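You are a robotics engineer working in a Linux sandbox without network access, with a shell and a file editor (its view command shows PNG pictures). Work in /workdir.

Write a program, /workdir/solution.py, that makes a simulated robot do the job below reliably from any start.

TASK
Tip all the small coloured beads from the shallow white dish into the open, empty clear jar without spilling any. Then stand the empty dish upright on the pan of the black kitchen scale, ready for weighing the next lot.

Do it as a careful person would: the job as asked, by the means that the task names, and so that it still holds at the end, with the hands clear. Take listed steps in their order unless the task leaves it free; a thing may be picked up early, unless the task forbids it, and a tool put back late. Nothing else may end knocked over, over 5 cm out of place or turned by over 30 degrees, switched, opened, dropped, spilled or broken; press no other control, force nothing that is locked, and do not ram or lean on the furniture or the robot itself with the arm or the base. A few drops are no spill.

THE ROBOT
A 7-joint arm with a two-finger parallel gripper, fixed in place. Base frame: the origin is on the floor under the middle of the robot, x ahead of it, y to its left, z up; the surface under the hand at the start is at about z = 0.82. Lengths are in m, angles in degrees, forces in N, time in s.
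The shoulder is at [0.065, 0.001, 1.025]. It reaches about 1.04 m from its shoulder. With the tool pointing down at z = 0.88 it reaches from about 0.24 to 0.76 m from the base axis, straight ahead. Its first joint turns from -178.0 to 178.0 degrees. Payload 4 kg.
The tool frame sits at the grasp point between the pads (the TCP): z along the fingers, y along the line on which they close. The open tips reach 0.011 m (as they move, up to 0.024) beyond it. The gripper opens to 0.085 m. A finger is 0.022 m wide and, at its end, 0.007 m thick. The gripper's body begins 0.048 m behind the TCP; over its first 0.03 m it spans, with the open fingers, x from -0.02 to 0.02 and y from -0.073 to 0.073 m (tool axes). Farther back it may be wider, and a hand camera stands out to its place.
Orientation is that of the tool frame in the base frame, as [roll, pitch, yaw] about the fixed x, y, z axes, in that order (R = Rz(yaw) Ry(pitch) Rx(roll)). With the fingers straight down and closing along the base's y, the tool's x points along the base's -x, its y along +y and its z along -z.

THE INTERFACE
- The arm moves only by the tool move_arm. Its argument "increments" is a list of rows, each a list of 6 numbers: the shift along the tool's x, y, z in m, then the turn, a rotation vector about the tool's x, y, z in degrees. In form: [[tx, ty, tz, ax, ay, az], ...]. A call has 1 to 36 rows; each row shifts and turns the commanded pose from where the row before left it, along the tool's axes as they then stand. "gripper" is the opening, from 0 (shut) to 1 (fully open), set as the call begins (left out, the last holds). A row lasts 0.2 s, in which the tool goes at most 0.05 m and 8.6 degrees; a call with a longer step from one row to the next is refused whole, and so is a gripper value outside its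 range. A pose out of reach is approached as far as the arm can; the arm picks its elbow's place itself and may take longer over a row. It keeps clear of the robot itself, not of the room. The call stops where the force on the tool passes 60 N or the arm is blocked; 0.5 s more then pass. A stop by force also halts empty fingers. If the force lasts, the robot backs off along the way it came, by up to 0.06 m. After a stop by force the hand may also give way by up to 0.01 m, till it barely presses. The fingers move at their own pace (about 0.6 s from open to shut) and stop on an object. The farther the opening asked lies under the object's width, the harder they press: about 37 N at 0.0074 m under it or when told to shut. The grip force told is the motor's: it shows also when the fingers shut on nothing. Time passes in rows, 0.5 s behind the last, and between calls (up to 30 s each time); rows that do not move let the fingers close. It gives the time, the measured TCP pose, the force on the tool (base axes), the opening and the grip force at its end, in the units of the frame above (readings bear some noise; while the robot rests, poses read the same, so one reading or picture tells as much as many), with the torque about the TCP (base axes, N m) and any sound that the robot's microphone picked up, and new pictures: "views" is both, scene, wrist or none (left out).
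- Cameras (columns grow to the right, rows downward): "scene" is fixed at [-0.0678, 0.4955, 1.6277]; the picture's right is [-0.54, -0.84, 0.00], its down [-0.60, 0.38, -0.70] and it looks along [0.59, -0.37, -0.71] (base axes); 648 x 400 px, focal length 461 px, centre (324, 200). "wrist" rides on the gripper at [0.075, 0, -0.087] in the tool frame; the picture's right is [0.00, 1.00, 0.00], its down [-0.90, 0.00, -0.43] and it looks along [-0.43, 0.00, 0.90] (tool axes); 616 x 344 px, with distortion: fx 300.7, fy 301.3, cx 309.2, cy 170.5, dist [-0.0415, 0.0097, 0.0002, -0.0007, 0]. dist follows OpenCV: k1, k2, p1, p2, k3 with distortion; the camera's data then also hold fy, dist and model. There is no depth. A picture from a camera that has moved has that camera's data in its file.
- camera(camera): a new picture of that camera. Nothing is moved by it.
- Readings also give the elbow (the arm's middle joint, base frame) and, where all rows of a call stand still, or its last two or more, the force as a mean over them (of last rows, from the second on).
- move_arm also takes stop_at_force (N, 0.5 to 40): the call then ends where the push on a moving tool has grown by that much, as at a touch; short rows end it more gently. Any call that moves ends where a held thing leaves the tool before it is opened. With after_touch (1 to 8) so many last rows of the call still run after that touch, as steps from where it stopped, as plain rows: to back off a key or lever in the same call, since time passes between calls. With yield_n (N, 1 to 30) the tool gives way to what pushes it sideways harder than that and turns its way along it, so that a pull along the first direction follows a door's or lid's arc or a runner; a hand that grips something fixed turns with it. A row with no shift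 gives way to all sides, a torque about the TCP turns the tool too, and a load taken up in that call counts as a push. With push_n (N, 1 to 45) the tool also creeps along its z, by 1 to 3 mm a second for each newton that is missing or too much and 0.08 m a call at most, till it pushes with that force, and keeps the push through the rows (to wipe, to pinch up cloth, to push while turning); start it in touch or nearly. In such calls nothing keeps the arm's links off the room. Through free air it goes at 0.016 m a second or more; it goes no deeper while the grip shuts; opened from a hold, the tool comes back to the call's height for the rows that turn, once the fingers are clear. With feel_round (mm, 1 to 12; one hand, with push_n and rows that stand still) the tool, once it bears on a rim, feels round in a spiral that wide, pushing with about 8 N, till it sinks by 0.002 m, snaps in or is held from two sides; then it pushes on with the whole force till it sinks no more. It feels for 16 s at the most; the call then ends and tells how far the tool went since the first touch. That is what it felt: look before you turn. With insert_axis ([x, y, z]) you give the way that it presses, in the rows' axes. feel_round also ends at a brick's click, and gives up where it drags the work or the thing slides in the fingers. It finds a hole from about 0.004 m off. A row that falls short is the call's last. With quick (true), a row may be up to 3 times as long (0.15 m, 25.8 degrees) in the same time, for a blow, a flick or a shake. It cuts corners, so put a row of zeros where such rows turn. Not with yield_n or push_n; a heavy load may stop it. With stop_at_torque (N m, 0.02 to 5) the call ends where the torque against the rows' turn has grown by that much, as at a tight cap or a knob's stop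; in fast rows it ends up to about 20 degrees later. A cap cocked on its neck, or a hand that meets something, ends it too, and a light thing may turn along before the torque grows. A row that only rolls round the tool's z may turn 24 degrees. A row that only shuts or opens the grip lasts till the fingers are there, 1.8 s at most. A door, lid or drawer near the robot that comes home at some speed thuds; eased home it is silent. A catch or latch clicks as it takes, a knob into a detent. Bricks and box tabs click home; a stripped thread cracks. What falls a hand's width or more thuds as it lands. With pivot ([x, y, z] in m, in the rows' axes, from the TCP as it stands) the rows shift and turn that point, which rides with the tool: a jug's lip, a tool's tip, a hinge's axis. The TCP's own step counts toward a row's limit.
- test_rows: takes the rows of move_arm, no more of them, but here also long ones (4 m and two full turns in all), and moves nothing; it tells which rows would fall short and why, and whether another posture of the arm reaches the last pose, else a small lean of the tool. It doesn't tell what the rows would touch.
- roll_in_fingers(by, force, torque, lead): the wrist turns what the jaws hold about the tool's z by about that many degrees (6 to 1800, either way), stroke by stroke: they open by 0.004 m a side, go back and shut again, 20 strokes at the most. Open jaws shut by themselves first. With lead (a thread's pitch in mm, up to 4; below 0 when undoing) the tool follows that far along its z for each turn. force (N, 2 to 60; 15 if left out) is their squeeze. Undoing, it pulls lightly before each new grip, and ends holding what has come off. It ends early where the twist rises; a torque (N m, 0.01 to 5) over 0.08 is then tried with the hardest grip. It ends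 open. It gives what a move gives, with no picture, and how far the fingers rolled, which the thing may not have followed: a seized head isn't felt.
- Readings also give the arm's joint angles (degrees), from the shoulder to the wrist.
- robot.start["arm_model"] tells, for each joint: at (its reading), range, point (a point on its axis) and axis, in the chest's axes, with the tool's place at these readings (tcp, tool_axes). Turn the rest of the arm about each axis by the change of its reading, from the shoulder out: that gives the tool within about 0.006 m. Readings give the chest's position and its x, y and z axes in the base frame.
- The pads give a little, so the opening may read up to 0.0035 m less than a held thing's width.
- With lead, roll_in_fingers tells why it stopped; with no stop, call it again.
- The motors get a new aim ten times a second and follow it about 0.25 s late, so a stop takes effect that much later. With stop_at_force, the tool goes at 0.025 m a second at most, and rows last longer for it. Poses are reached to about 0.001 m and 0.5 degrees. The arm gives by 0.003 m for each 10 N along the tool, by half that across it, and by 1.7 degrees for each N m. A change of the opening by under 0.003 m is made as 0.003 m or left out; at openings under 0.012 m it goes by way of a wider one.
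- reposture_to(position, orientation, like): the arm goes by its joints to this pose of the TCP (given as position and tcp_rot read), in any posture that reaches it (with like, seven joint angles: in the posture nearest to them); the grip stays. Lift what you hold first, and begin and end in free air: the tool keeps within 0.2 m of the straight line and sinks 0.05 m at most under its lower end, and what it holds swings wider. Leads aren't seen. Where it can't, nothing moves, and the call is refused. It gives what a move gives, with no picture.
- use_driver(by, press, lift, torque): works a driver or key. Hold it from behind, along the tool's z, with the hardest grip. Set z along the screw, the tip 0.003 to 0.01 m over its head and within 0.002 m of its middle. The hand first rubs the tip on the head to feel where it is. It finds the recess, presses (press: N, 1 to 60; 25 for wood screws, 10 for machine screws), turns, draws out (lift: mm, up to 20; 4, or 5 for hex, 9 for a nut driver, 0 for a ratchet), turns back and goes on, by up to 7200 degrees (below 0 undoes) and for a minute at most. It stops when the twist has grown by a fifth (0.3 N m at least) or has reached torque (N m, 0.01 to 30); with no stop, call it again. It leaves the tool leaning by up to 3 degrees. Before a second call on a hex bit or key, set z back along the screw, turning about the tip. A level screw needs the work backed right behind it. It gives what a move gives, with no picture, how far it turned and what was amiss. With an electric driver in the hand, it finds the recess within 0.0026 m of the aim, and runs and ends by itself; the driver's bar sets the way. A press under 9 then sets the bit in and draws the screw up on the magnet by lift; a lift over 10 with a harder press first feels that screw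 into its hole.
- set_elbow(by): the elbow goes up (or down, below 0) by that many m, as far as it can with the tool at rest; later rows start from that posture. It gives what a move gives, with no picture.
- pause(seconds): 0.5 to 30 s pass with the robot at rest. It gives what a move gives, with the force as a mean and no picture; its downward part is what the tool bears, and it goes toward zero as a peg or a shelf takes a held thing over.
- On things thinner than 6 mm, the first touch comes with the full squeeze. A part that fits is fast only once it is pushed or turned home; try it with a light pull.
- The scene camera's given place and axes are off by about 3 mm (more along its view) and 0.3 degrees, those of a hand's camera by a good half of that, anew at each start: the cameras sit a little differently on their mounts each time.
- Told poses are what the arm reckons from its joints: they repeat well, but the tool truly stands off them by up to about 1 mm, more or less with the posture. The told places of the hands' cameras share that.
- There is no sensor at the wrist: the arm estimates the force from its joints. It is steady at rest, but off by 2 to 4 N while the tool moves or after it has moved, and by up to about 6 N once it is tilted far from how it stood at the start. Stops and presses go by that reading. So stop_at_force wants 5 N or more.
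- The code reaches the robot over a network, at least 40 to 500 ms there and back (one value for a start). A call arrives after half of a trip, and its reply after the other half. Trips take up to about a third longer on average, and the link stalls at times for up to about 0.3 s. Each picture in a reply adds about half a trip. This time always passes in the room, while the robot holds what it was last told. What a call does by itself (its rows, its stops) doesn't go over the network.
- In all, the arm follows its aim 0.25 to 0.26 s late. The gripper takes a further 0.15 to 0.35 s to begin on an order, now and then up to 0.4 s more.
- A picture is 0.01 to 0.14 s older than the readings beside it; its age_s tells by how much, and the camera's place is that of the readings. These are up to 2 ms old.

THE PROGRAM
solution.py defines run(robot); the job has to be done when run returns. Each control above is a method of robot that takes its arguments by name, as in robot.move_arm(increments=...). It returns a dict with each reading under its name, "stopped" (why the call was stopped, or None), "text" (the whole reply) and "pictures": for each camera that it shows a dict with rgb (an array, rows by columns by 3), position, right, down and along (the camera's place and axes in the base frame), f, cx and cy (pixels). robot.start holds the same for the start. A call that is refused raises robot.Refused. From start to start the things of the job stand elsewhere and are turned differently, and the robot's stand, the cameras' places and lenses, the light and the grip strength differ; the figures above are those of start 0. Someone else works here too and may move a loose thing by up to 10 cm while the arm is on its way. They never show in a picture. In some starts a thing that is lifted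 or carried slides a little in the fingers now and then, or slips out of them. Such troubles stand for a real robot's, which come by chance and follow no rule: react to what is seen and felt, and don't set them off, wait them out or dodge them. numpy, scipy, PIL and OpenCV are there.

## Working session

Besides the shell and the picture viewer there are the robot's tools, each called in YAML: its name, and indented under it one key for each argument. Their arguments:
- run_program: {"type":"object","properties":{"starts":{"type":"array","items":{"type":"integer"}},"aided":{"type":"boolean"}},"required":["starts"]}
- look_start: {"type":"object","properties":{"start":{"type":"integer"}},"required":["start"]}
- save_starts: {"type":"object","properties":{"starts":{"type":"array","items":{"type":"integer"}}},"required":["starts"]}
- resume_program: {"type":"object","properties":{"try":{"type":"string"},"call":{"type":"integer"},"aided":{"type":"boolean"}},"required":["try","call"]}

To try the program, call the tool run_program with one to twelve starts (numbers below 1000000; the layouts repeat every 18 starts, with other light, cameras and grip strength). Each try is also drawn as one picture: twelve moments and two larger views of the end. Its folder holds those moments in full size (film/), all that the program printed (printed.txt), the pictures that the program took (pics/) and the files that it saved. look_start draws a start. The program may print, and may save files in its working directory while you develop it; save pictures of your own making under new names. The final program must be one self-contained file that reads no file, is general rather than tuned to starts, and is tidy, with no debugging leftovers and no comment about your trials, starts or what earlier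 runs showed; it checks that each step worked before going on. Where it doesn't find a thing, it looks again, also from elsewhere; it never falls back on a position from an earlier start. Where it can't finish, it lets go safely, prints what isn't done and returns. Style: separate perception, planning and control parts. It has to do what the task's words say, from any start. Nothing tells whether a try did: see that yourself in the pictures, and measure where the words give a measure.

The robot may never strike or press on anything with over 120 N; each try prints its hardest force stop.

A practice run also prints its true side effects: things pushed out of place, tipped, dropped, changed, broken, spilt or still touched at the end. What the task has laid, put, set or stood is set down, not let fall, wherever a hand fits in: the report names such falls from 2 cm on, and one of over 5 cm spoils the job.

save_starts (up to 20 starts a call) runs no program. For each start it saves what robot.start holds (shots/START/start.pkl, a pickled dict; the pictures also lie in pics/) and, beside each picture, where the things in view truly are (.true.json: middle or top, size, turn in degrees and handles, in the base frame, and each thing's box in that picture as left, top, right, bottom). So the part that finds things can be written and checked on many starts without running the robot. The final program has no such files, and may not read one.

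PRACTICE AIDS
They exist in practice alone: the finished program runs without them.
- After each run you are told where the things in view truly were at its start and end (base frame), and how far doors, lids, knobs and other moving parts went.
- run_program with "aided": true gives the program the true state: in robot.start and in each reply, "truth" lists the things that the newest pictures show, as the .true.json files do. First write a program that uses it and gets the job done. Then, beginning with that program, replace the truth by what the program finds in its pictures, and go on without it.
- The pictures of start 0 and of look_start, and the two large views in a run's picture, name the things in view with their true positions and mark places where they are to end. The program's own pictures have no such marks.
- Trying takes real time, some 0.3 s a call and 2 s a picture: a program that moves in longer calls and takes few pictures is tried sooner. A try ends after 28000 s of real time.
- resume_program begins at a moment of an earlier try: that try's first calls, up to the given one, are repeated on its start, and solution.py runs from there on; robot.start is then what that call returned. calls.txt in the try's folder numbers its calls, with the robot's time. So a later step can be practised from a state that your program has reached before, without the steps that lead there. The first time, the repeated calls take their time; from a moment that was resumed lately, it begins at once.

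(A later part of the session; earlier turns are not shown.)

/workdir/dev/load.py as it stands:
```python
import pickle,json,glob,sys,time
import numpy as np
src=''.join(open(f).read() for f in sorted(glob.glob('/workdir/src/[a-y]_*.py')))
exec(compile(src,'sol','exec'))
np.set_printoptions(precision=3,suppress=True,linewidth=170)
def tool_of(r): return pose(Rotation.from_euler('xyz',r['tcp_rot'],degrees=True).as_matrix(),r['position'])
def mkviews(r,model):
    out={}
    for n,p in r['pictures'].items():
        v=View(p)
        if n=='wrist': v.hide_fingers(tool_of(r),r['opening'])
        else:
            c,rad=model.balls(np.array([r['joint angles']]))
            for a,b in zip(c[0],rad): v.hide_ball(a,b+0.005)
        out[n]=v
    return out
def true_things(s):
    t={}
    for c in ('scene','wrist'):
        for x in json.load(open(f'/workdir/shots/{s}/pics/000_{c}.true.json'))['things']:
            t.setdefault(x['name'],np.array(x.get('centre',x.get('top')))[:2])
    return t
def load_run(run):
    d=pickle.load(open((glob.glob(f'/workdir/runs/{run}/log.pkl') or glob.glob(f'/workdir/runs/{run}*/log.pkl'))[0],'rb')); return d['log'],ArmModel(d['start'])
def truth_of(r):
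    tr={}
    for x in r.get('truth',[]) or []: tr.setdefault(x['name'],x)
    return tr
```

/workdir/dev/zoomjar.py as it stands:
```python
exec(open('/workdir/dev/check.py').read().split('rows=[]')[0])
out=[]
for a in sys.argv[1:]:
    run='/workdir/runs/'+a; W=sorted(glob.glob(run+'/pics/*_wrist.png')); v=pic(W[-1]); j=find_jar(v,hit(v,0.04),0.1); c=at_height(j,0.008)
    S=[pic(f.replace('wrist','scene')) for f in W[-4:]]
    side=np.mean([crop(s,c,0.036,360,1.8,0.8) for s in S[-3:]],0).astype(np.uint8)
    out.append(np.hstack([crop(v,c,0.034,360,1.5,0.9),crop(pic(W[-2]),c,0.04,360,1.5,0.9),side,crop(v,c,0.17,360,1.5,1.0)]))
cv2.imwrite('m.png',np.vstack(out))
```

View /workdir/pf_030_start736826.png

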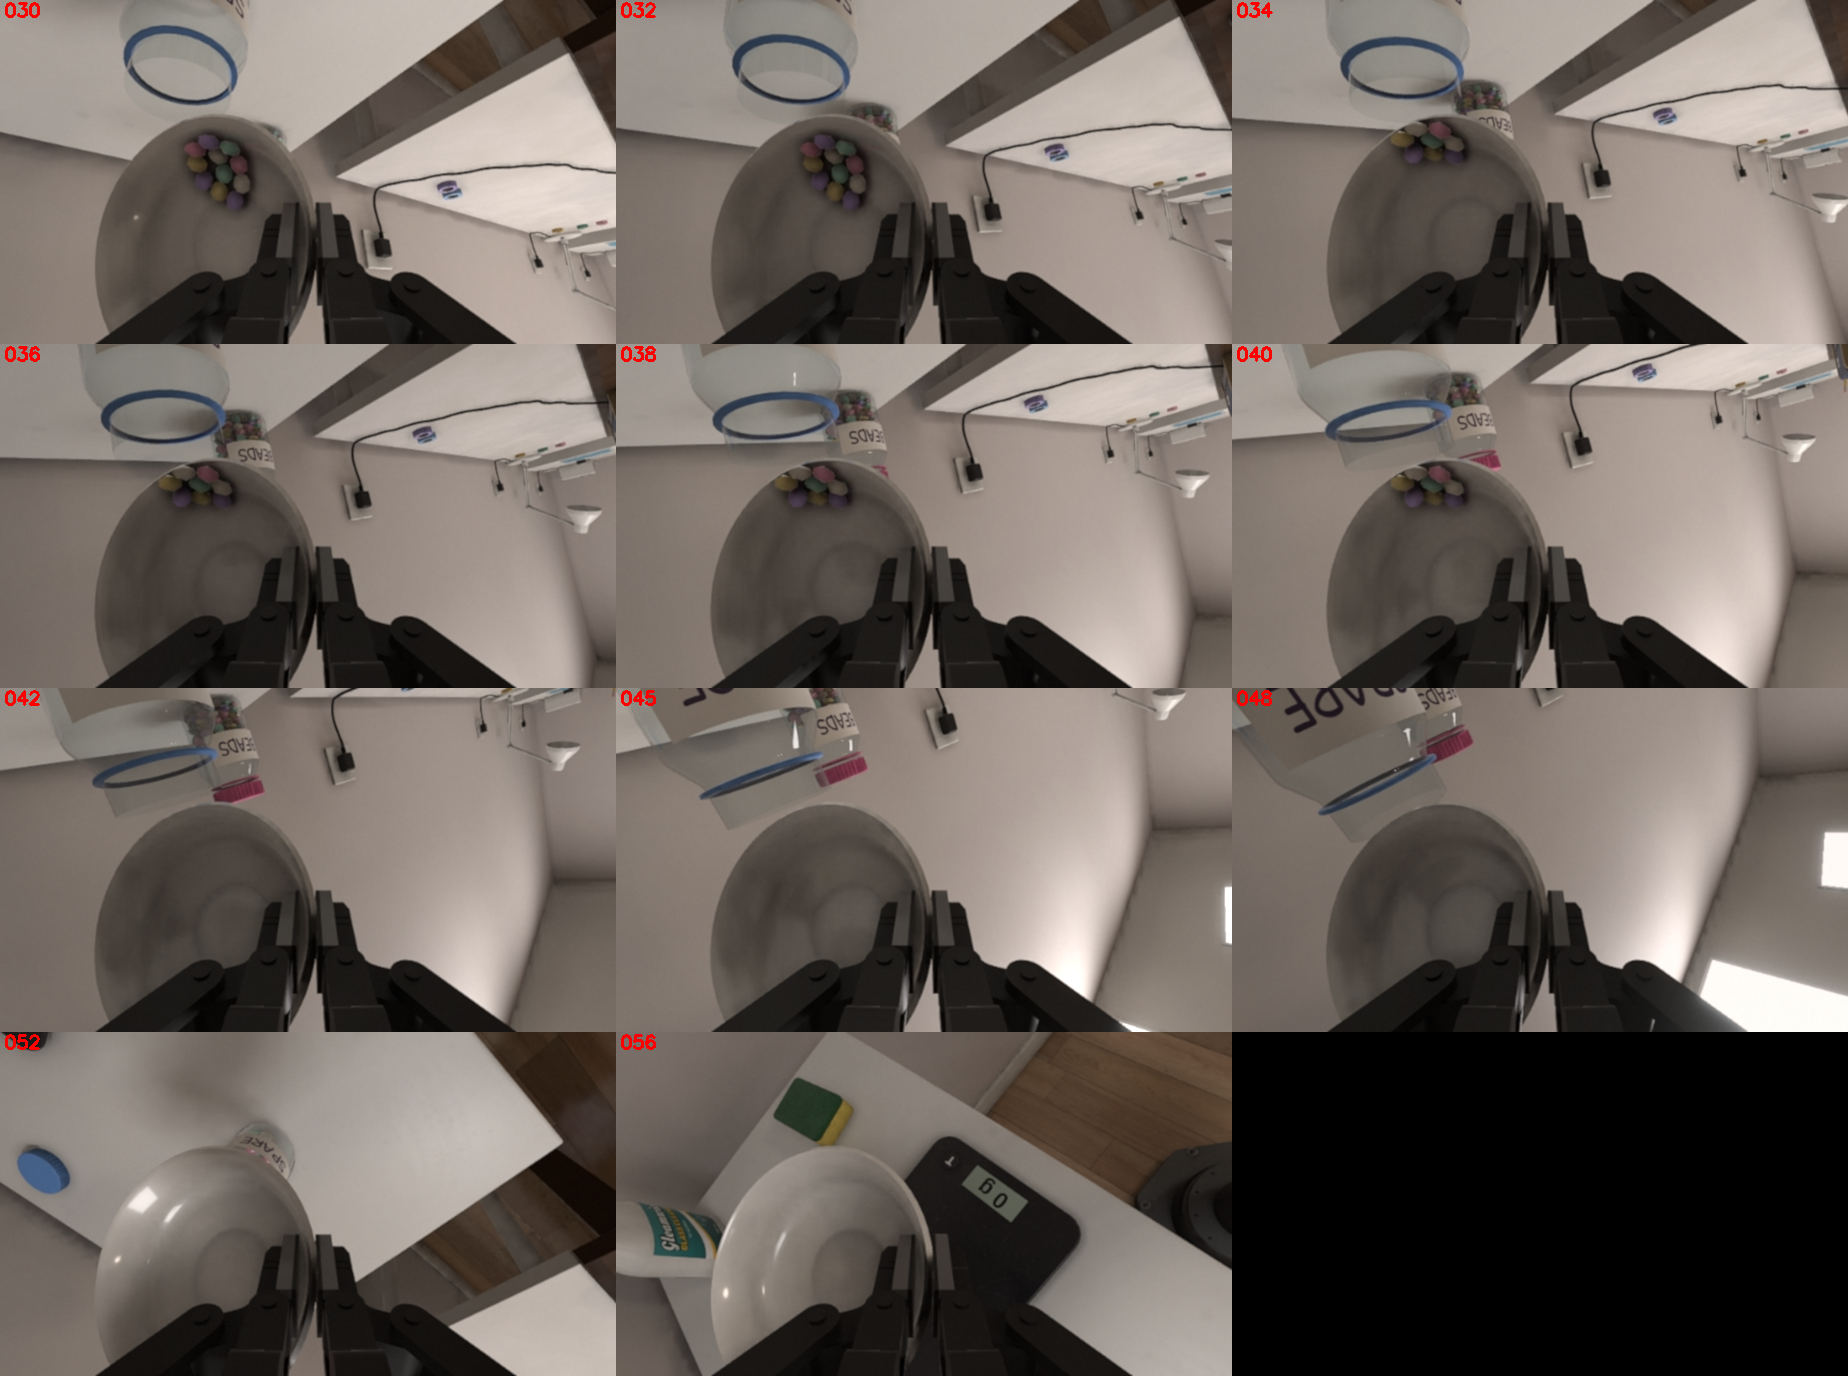

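View /workdir/pf_030_start739228.png

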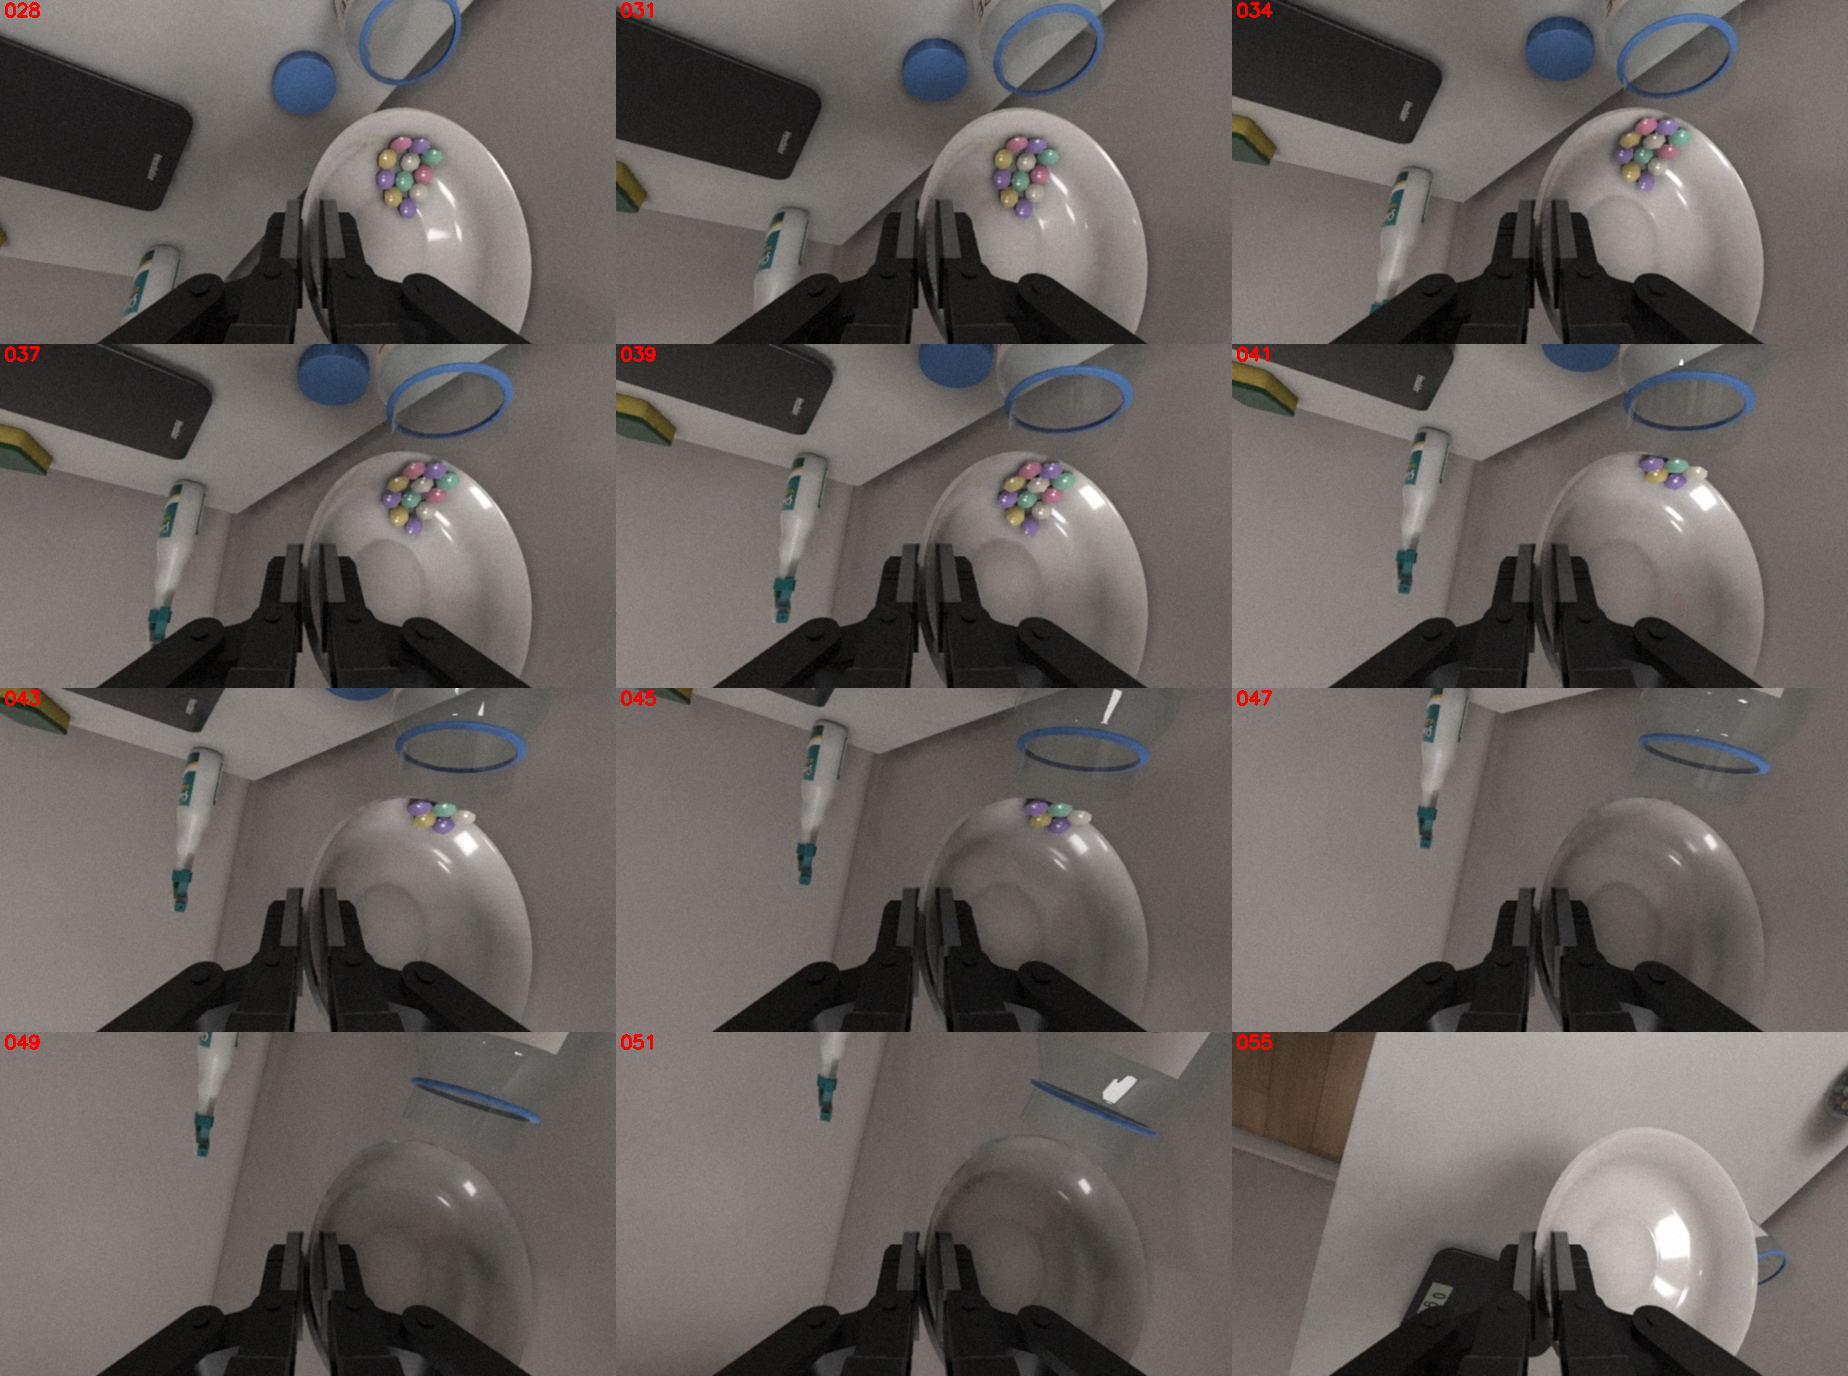

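run_program:
  starts: [850003,851306,852609,853912,855215,856518,857821,859124,860427,861730]

```text
start 850003: the program ran to its end; ended at 156 s after 62 calls; force stops 0; side effects: none; picture: runs/031_start850003/film.png
truly, at the start (base frame, m): sorting dish middle [0.251, 0.436, 0.841], turned -92.0 degrees; bead jar middle [0.435, 0.34, 0.869], turned 81.0 degrees; kitchen scale pan top [0.597, 0.107, 0.838], turned -45.0 degrees; jar lid middle [0.415, 0.533, 0.914], turned -45.0 degrees; bead jar middle [0.415, 0.533, 0.869], turned -45.0 degrees; jar lid middle [0.622, 0.41, 0.827], turned -45.0 degrees
truly, at the end (base frame, m): sorting dish middle [0.597, 0.104, 0.859], turned 9.0 degrees; bead jar middle [0.435, 0.34, 0.869], turned 81.0 degrees; kitchen scale pan top [0.597, 0.107, 0.838], turned -45.0 degrees; jar lid middle [0.415, 0.533, 0.914], turned -45.0 degrees; bead jar middle [0.415, 0.533, 0.869], turned -45.0 degrees; jar lid middle [0.622, 0.41, 0.827], turned -45.0 degrees; kitchen scale middle [0.585, 0.094, 0.829], turned -45.0 degrees; top craft chest drawer middle [0.496, 0.214, 0.696], slid to 0.0 (shut 0.0, open 0.373); kitchen scale tare button middle [0.563, -0.005, 0.839], slid to -0.0 (shut 0.0, open 0.002)
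truly, parts that move: top craft chest drawer slides from 0 (shut) to 373 (open) mm: 0 at the start, 0 to 0 on the way, 0 at the end; second craft chest drawer slides from 0 (shut) to 373 (open) mm: 0 at the start, 0 to 0 on the way, 0 at the end; kitchen scale tare button slides from 0 (shut) to 2 (open) mm: -0 at the start, -0 to -0 on the way, -0 at the end; spray bottle trigger turns from 0 (shut) to 20 (open) degrees: -0 at the start, -0 to -0 on the way, -0 at the end
Done: emptying the dish into the jar.
Done: standing the dish on the pan.
Done: making sure that no bead lies beside the jar.

start 851306: the program ran to its end; ended at 402 s after 151 calls; force stops 0; side effects: none; picture: runs/031_start851306/film.png
truly, at the start (base frame, m): sorting dish middle [0.546, 0.429, 0.841], turned 124.0 degrees; bead jar middle [0.45, 0.362, 0.869], turned -42.0 degrees; kitchen scale pan top [0.642, 0.133, 0.838], turned -45.0 degrees
truly, at the end (base frame, m): sorting dish middle [0.644, 0.127, 0.859], turned -119.0 degrees; bead jar middle [0.45, 0.362, 0.869], turned -42.0 degrees; kitchen scale pan top [0.642, 0.133, 0.838], turned -45.0 degrees; jar lid middle [0.46, 0.559, 0.914], turned -45.0 degrees; bead jar middle [0.46, 0.559, 0.869], turned -45.0 degrees; kitchen scale middle [0.629, 0.12, 0.829], turned -45.0 degrees; jar lid middle [0.728, 0.375, 0.827], turned -45.0 degrees; kitchen scale tare button middle [0.607, 0.021, 0.839], slid to -0.0 (shut 0.0, open 0.002)
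truly, parts that move: top craft chest drawer slides from 0 (shut) to 373 (open) mm: 0 at the start, 0 to 0 on the way, 0 at the end; kitchen scale tare button slides from 0 (shut) to 2 (open) mm: -0 at the start, -0 to -0 on the way, -0 at the end; spray bottle trigger turns from 0 (shut) to 20 (open) degrees: -0 at the start, -0 to -0 on the way, -0 at the end
Trouble: the beads lie too wide for the mouth of the jar.
Trouble: the beads lie too wide for the mouth of the jar.
Done: emptying the dish into the jar.
Done: standing the dish on the pan.
Done: making sure that no bead lies beside the jar.

start 852609: the program ran to its end; ended at 151 s after 61 calls; force stops 0; side effects: none; picture: runs/031_start852609/film.png
truly, at the start (base frame, m): sorting dish middle [0.318, 0.255, 0.841], turned 144.0 degrees; bead jar middle [0.428, 0.339, 0.869], turned -35.0 degrees; kitchen scale pan top [0.645, 0.15, 0.838], turned -45.0 degrees
truly, at the end (base frame, m): sorting dish middle [0.647, 0.15, 0.859], turned 102.0 degrees; bead jar middle [0.428, 0.339, 0.869], turned -35.0 degrees; kitchen scale pan top [0.645, 0.15, 0.838], turned -45.0 degrees; jar lid middle [0.462, 0.576, 0.914], turned -45.0 degrees; bead jar middle [0.462, 0.576, 0.869], turned -45.0 degrees; jar lid middle [0.658, 0.375, 0.827], turned -45.0 degrees; kitchen scale middle [0.632, 0.137, 0.829], turned -45.0 degrees
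truly, parts that move: kitchen scale tare button slides from 0 (shut) to 2 (open) mm: -0 at the start, -0 to -0 on the way, -0 at the end; top craft chest drawer slides from 0 (shut) to 373 (open) mm: 0 at the start, 0 to 0 on the way, 0 at the end; spray bottle trigger turns from 0 (shut) to 20 (open) degrees: -0 at the start, -0 to -0 on the way, -0 at the end
Done: emptying the dish into the jar.
Done: standing the dish on the pan.
Done: making sure that no bead lies beside the jar.

start 853912: the program ran to its end; ended at 183 s after 81 calls; force stops 0; side effects: none; picture: runs/031_start853912/film.png
truly, at the start (base frame, m): sorting dish middle [0.253, 0.315, 0.841], turned -31.0 degrees; bead jar middle [0.408, 0.361, 0.869], turned -43.0 degrees; kitchen scale pan top [0.518, 0.116, 0.838], turned -45.0 degrees; kitchen scale tare button middle [0.483, 0.004, 0.839], slid to -0.0 (shut 0.0, open 0.002); kitchen scale middle [0.505, 0.103, 0.829], turned -45.0 degrees
truly, at the end (base frame, m): sorting dish middle [0.518, 0.118, 0.859], turned 12.0 degrees; bead jar middle [0.408, 0.361, 0.869], turned -43.0 degrees; kitchen scale pan top [0.518, 0.116, 0.838], turned -45.0 degrees; jar lid middle [0.335, 0.542, 0.914], turned -45.0 degrees; bead jar middle [0.335, 0.542, 0.869], turned -45.0 degrees; jar lid middle [0.622, 0.34, 0.827], turned -45.0 degrees; kitchen scale middle [0.505, 0.103, 0.829], turned -45.0 degrees; kitchen scale tare button middle [0.483, 0.004, 0.839], slid to -0.0 (shut 0.0, open 0.002); top craft chest drawer middle [0.496, 0.143, 0.696], slid to 0.0 (shut 0.0, open 0.373)
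truly, parts that move: kitchen scale tare button slides from 0 (shut) to 2 (open) mm: -0 at the start, -0 to -0 on the way, -0 at the end; top craft chest drawer slides from 0 (shut) to 373 (open) mm: 0 at the start, 0 to 0 on the way, 0 at the end; spray bottle trigger turns from 0 (shut) to 20 (open) degrees: -0 at the start, -0 to -0 on the way, -0 at the end
Done: emptying the dish into the jar.
Done: standing the dish on the pan.
Done: making sure that no bead lies beside the jar.

start 855215: the program ran to its end; ended at 242 s after 101 calls; force stops 0; side effects: none; picture: runs/031_start855215/film.png
truly, at the start (base frame, m): sorting dish middle [0.37, 0.409, 0.841], turned -46.0 degrees; bead jar middle [0.542, 0.338, 0.869], turned -38.0 degrees; kitchen scale pan top [0.607, 0.113, 0.838], turned -45.0 degrees; kitchen scale tare button middle [0.573, 0.0, 0.839], slid to -0.0 (shut 0.0, open 0.002); kitchen scale middle [0.595, 0.1, 0.829], turned -45.0 degrees
truly, at the end (base frame, m): sorting dish middle [0.608, 0.11, 0.859], turned 36.0 degrees; bead jar middle [0.542, 0.338, 0.869], turned -38.0 degrees; kitchen scale pan top [0.607, 0.113, 0.838], turned -45.0 degrees; jar lid middle [0.425, 0.538, 0.914], turned -45.0 degrees; jar lid middle [0.693, 0.41, 0.827], turned -45.0 degrees; bead jar middle [0.425, 0.538, 0.869], turned -45.0 degrees; kitchen scale middle [0.595, 0.1, 0.829], turned -45.0 degrees; top craft chest drawer middle [0.567, 0.214, 0.696], slid to 0.0 (shut 0.0, open 0.373); kitchen scale tare button middle [0.573, 0.0, 0.839], slid to -0.0 (shut 0.0, open 0.002); spray bottle trigger middle [0.907, 0.139, 1.045], turned to -0.0 degrees (shut 0.0, open 20.0)
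truly, parts that move: kitchen scale tare button slides from 0 (shut) to 2 (open) mm: -0 at the start, -0 to -0 on the way, -0 at the end; top craft chest drawer slides from 0 (shut) to 373 (open) mm: 0 at the start, 0 to 0 on the way, 0 at the end; second craft chest drawer slides from 0 (shut) to 373 (open) mm: 0 at the start, 0 to 0 on the way, 0 at the end; spray bottle trigger turns from 0 (shut) to 20 (open) degrees: -0 at the start, -0 to -0 on the way, -0 at the end
Done: emptying the dish into the jar.
Done: standing the dish on the pan.
Done: making sure that no bead lies beside the jar.

start 856518: the program ran to its end; ended at 150 s after 61 calls; force stops 0; side effects: none; picture: runs/031_start856518/film.png
truly, at the start (base frame, m): sorting dish middle [0.346, 0.293, 0.841], turned 61.0 degrees; bead jar middle [0.523, 0.426, 0.869], turned 35.0 degrees; kitchen scale pan top [0.663, 0.169, 0.838], turned -45.0 degrees
truly, at the end (base frame, m): sorting dish middle [0.662, 0.166, 0.859], turned 37.0 degrees; bead jar middle [0.523, 0.426, 0.869], turned 35.0 degrees; kitchen scale pan top [0.663, 0.169, 0.838], turned -45.0 degrees; jar lid middle [0.481, 0.594, 0.914], turned -45.0 degrees; jar lid middle [0.657, 0.375, 0.827], turned -45.0 degrees; bead jar middle [0.481, 0.594, 0.869], turned -45.0 degrees; kitchen scale middle [0.65, 0.156, 0.829], turned -45.0 degrees; top craft chest drawer middle [0.531, 0.178, 0.696], slid to 0.0 (shut 0.0, open 0.373); kitchen scale tare button middle [0.629, 0.056, 0.839], slid to -0.0 (shut 0.0, open 0.002)
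truly, parts that move: top craft chest drawer slides from 0 (shut) to 373 (open) mm: 0 at the start, 0 to 0 on the way, 0 at the end; kitchen scale tare button slides from 0 (shut) to 2 (open) mm: -0 at the start, -0 to -0 on the way, -0 at the end; spray bottle trigger turns from 0 (shut) to 20 (open) degrees: -0 at the start, -0 to -0 on the way, -0 at the end
Done: emptying the dish into the jar.
Done: standing the dish on the pan.
Done: making sure that no bead lies beside the jar.

start 857821: the program ran to its end; ended at 167 s after 61 calls; force stops 0; side effects: none; picture: runs/031_start857821/film.png
truly, at the start (base frame, m): sorting dish middle [0.271, 0.346, 0.841], turned 69.0 degrees; bead jar middle [0.31, 0.195, 0.869], turned 124.0 degrees; kitchen scale pan top [0.566, 0.072, 0.838], turned -45.0 degrees; kitchen scale tare button middle [0.532, -0.041, 0.839], slid to -0.0 (shut 0.0, open 0.002); kitchen scale middle [0.554, 0.059, 0.829], turned -45.0 degrees
truly, at the end (base frame, m): sorting dish middle [0.566, 0.067, 0.859], turned 17.0 degrees; bead jar middle [0.31, 0.195, 0.869], turned 124.0 degrees; kitchen scale pan top [0.566, 0.072, 0.838], turned -45.0 degrees; jar lid middle [0.384, 0.497, 0.914], turned -45.0 degrees; bead jar middle [0.384, 0.497, 0.869], turned -45.0 degrees; kitchen scale middle [0.554, 0.059, 0.829], turned -45.0 degrees; kitchen scale tare button middle [0.532, -0.041, 0.839], slid to -0.0 (shut 0.0, open 0.002); top craft chest drawer middle [0.531, 0.178, 0.696], slid to 0.0 (shut 0.0, open 0.373)
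truly, parts that move: kitchen scale tare button slides from 0 (shut) to 2 (open) mm: -0 at the start, -0 to -0 on the way, -0 at the end; spray bottle trigger turns from 0 (shut) to 20 (open) degrees: -0 at the start, -0 to -0 on the way, -0 at the end; top craft chest drawer slides from 0 (shut) to 373 (open) mm: 0 at the start, 0 to 0 on the way, 0 at the end
Done: emptying the dish into the jar.
Done: standing the dish on the pan.
Done: making sure that no bead lies beside the jar.

start 859124: the program ran to its end; ended at 183 s after 81 calls; force stops 0; side effects: none; picture: runs/031_start859124/film.png
truly, at the start (base frame, m): sorting dish middle [0.286, 0.371, 0.841], turned -36.0 degrees; bead jar middle [0.433, 0.4, 0.869], turned -19.0 degrees; kitchen scale pan top [0.554, 0.06, 0.838], turned -45.0 degrees; kitchen scale tare button middle [0.52, -0.053, 0.839], slid to -0.0 (shut 0.0, open 0.002); kitchen scale middle [0.542, 0.047, 0.829], turned -45.0 degrees
truly, at the end (base frame, m): sorting dish middle [0.554, 0.055, 0.859], turned 8.0 degrees; bead jar middle [0.433, 0.4, 0.869], turned -19.0 degrees; kitchen scale pan top [0.554, 0.06, 0.838], turned -45.0 degrees; jar lid middle [0.372, 0.485, 0.914], turned -45.0 degrees; bead jar middle [0.372, 0.485, 0.869], turned -45.0 degrees; jar lid middle [0.657, 0.375, 0.827], turned -45.0 degrees; top craft chest drawer middle [0.531, 0.178, 0.696], slid to 0.0 (shut 0.0, open 0.373); kitchen scale middle [0.542, 0.047, 0.829], turned -45.0 degrees
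truly, parts that move: kitchen scale tare button slides from 0 (shut) to 2 (open) mm: -0 at the start, -0 to -0 on the way, -0 at the end; top craft chest drawer slides from 0 (shut) to 373 (open) mm: 0 at the start, 0 to 0 on the way, 0 at the end; second craft chest drawer slides from 0 (shut) to 373 (open) mm: 0 at the start, 0 to 0 on the way, 0 at the end; spray bottle trigger turns from 0 (shut) to 20 (open) degrees: -0 at the start, -0 to -0 on the way, -0 at the end
Done: emptying the dish into the jar.
Done: standing the dish on the pan.
Done: making sure that no bead lies beside the jar.

start 860427: the program ran to its end; ended at 185 s after 81 calls; force stops 0; side effects: none; picture: runs/031_start860427/film.png
truly, at the start (base frame, m): sorting dish middle [0.365, 0.371, 0.841], turned -8.0 degrees; bead jar middle [0.598, 0.301, 0.869], turned -45.0 degrees; kitchen scale pan top [0.53, 0.175, 0.838], turned -45.0 degrees; kitchen scale tare button middle [0.495, 0.062, 0.839], slid to -0.0 (shut 0.0, open 0.002); kitchen scale middle [0.517, 0.162, 0.829], turned -45.0 degrees
truly, at the end (base frame, m): sorting dish middle [0.528, 0.174, 0.859], turned 45.0 degrees; bead jar middle [0.598, 0.301, 0.869], turned -45.0 degrees; kitchen scale pan top [0.53, 0.175, 0.838], turned -45.0 degrees; jar lid middle [0.622, 0.41, 0.827], turned -45.0 degrees; kitchen scale middle [0.517, 0.162, 0.829], turned -45.0 degrees; spray bottle trigger middle [0.837, 0.139, 1.045], turned to -0.0 degrees (shut 0.0, open 20.0); kitchen scale tare button middle [0.495, 0.062, 0.839], slid to -0.0 (shut 0.0, open 0.002); spray bottle middle [0.863, 0.113, 0.955], turned -45.0 degrees; sponge middle [0.686, -0.049, 0.836]
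truly, parts that move: kitchen scale tare button slides from 0 (shut) to 2 (open) mm: -0 at the start, -0 to -0 on the way, -0 at the end; top craft chest drawer slides from 0 (shut) to 373 (open) mm: 0 at the start, 0 to 0 on the way, 0 at the end; spray bottle trigger turns from 0 (shut) to 20 (open) degrees: -0 at the start, -0 to -0 on the way, -0 at the end
Done: emptying the dish into the jar.
Done: standing the dish on the pan.
Done: making sure that no bead lies beside the jar.

start 861730: the program ran to its end; ended at 212 s after 81 calls; force stops 0; side effects: none; picture: runs/031_start861730/film.png
truly, at the start (base frame, m): sorting dish middle [0.405, 0.496, 0.841], turned -4.0 degrees; bead jar middle [0.41, 0.231, 0.869], turned -118.0 degrees; kitchen scale pan top [0.677, 0.183, 0.838], turned -45.0 degrees
truly, at the end (base frame, m): sorting dish middle [0.675, 0.185, 0.859], turned 19.0 degrees; bead jar middle [0.41, 0.231, 0.869], turned -118.0 degrees; kitchen scale pan top [0.677, 0.183, 0.838], turned -45.0 degrees; kitchen scale middle [0.665, 0.17, 0.829], turned -45.0 degrees; kitchen scale tare button middle [0.643, 0.07, 0.839], slid to -0.0 (shut 0.0, open 0.002); top craft chest drawer middle [0.531, 0.178, 0.696], slid to 0.0 (shut 0.0, open 0.373); jar lid middle [0.657, 0.375, 0.827], turned -45.0 degrees; jar lid middle [0.495, 0.608, 0.914], turned -45.0 degrees; bead jar middle [0.495, 0.608, 0.869], turned -45.0 degrees
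truly, parts that move: top craft chest drawer slides from 0 (shut) to 373 (open) mm: 0 at the start, 0 to 0 on the way, 0 at the end; kitchen scale tare button slides from 0 (shut) to 2 (open) mm: -0 at the start, -0 to -0 on the way, -0 at the end; second craft chest drawer slides from 0 (shut) to 373 (open) mm: 0 at the start, 0 to 0 on the way, 0 at the end; spray bottle trigger turns from 0 (shut) to 20 (open) degrees: -0 at the start, -0 to -0 on the way, -0 at the end
Done: emptying the dish into the jar.
Done: standing the dish on the pan.
Done: making sure that no bead lies beside the jar.
```

```bash
cd /workdir && python dev/check.py 031
```

```text
031_start850003 24 pictures | ALL DONE 
031_start851306 49 pictures | Trouble: the beads lie too wide for the mouth of the jar. Trouble: the beads lie too wide for the mouth of the jar. ALL DONE 
031_start852609 24 pictures | ALL DONE 
031_start853912 29 pictures | ALL DONE 
031_start855215 34 pictures | ALL DONE 
031_start856518 24 pictures | ALL DONE 
031_start857821 24 pictures | ALL DONE 
031_start859124 29 pictures | ALL DONE 
031_start860427 29 pictures | ALL DONE 
031_start861730 29 pictures | ALL DONE 
```

View /workdir/m.png

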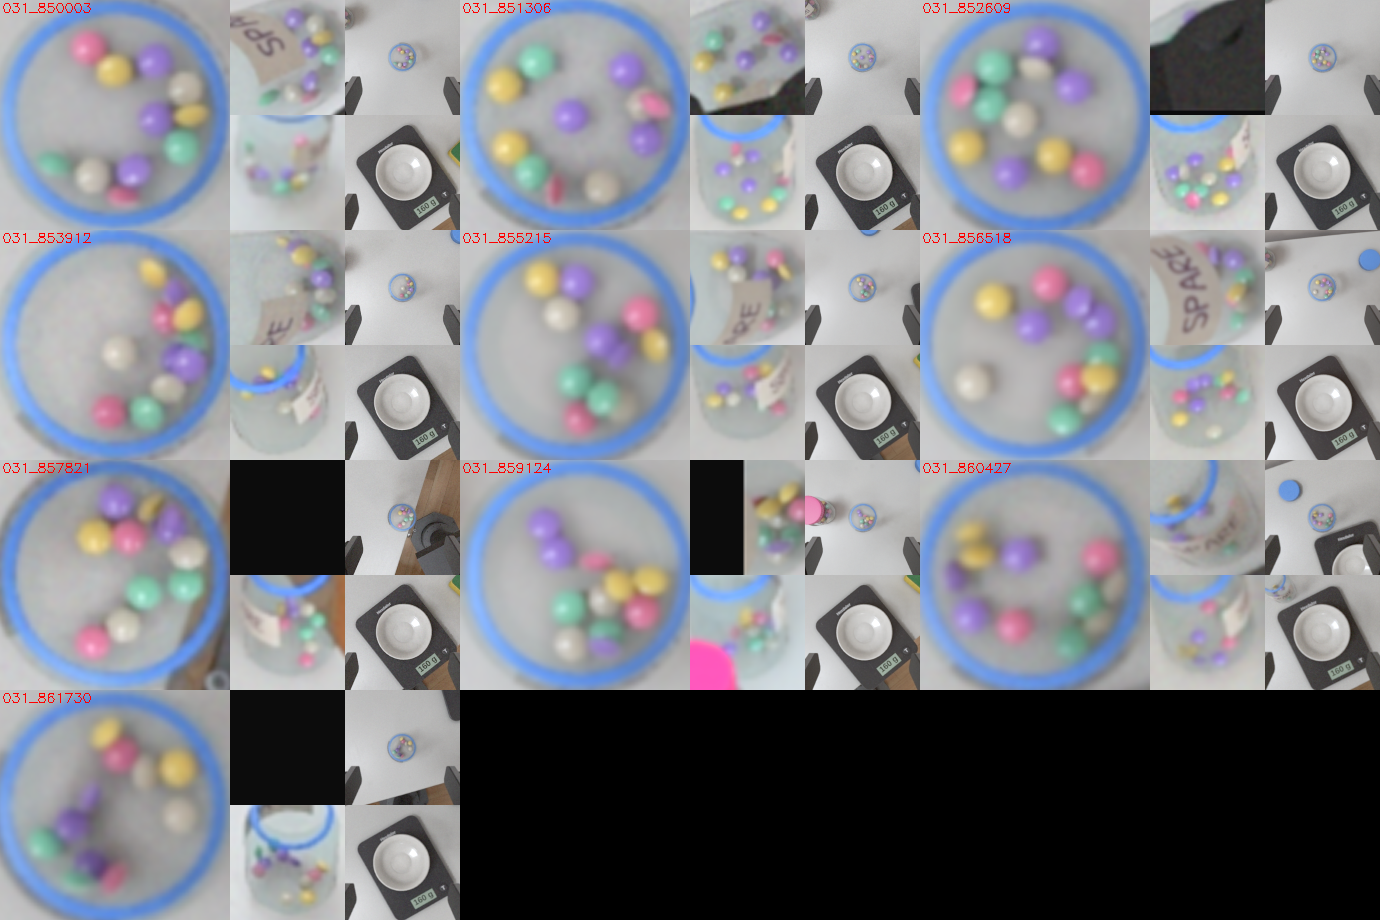

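```bash
cd /workdir && python dev/zoomjar.py 031_start853912 031_start857821
```

```text
(no output)
```

View /workdir/m.png

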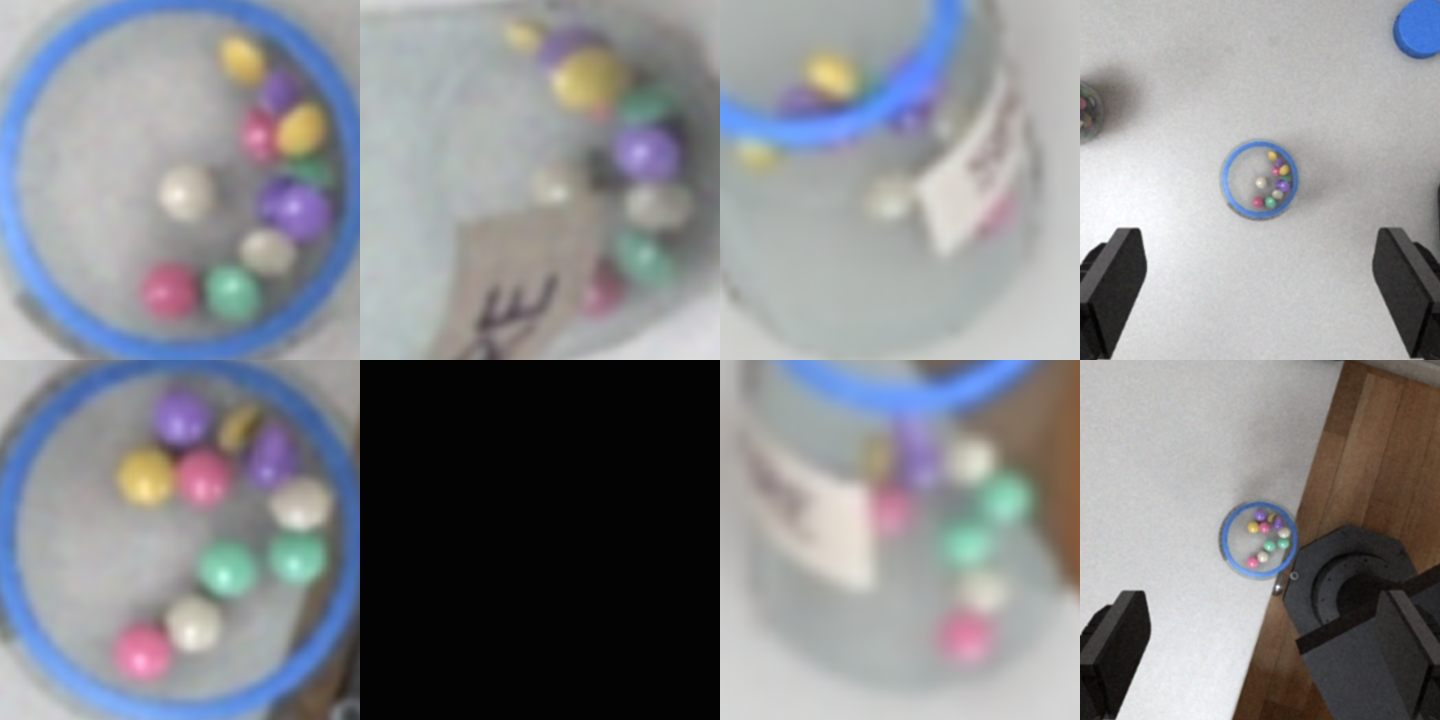

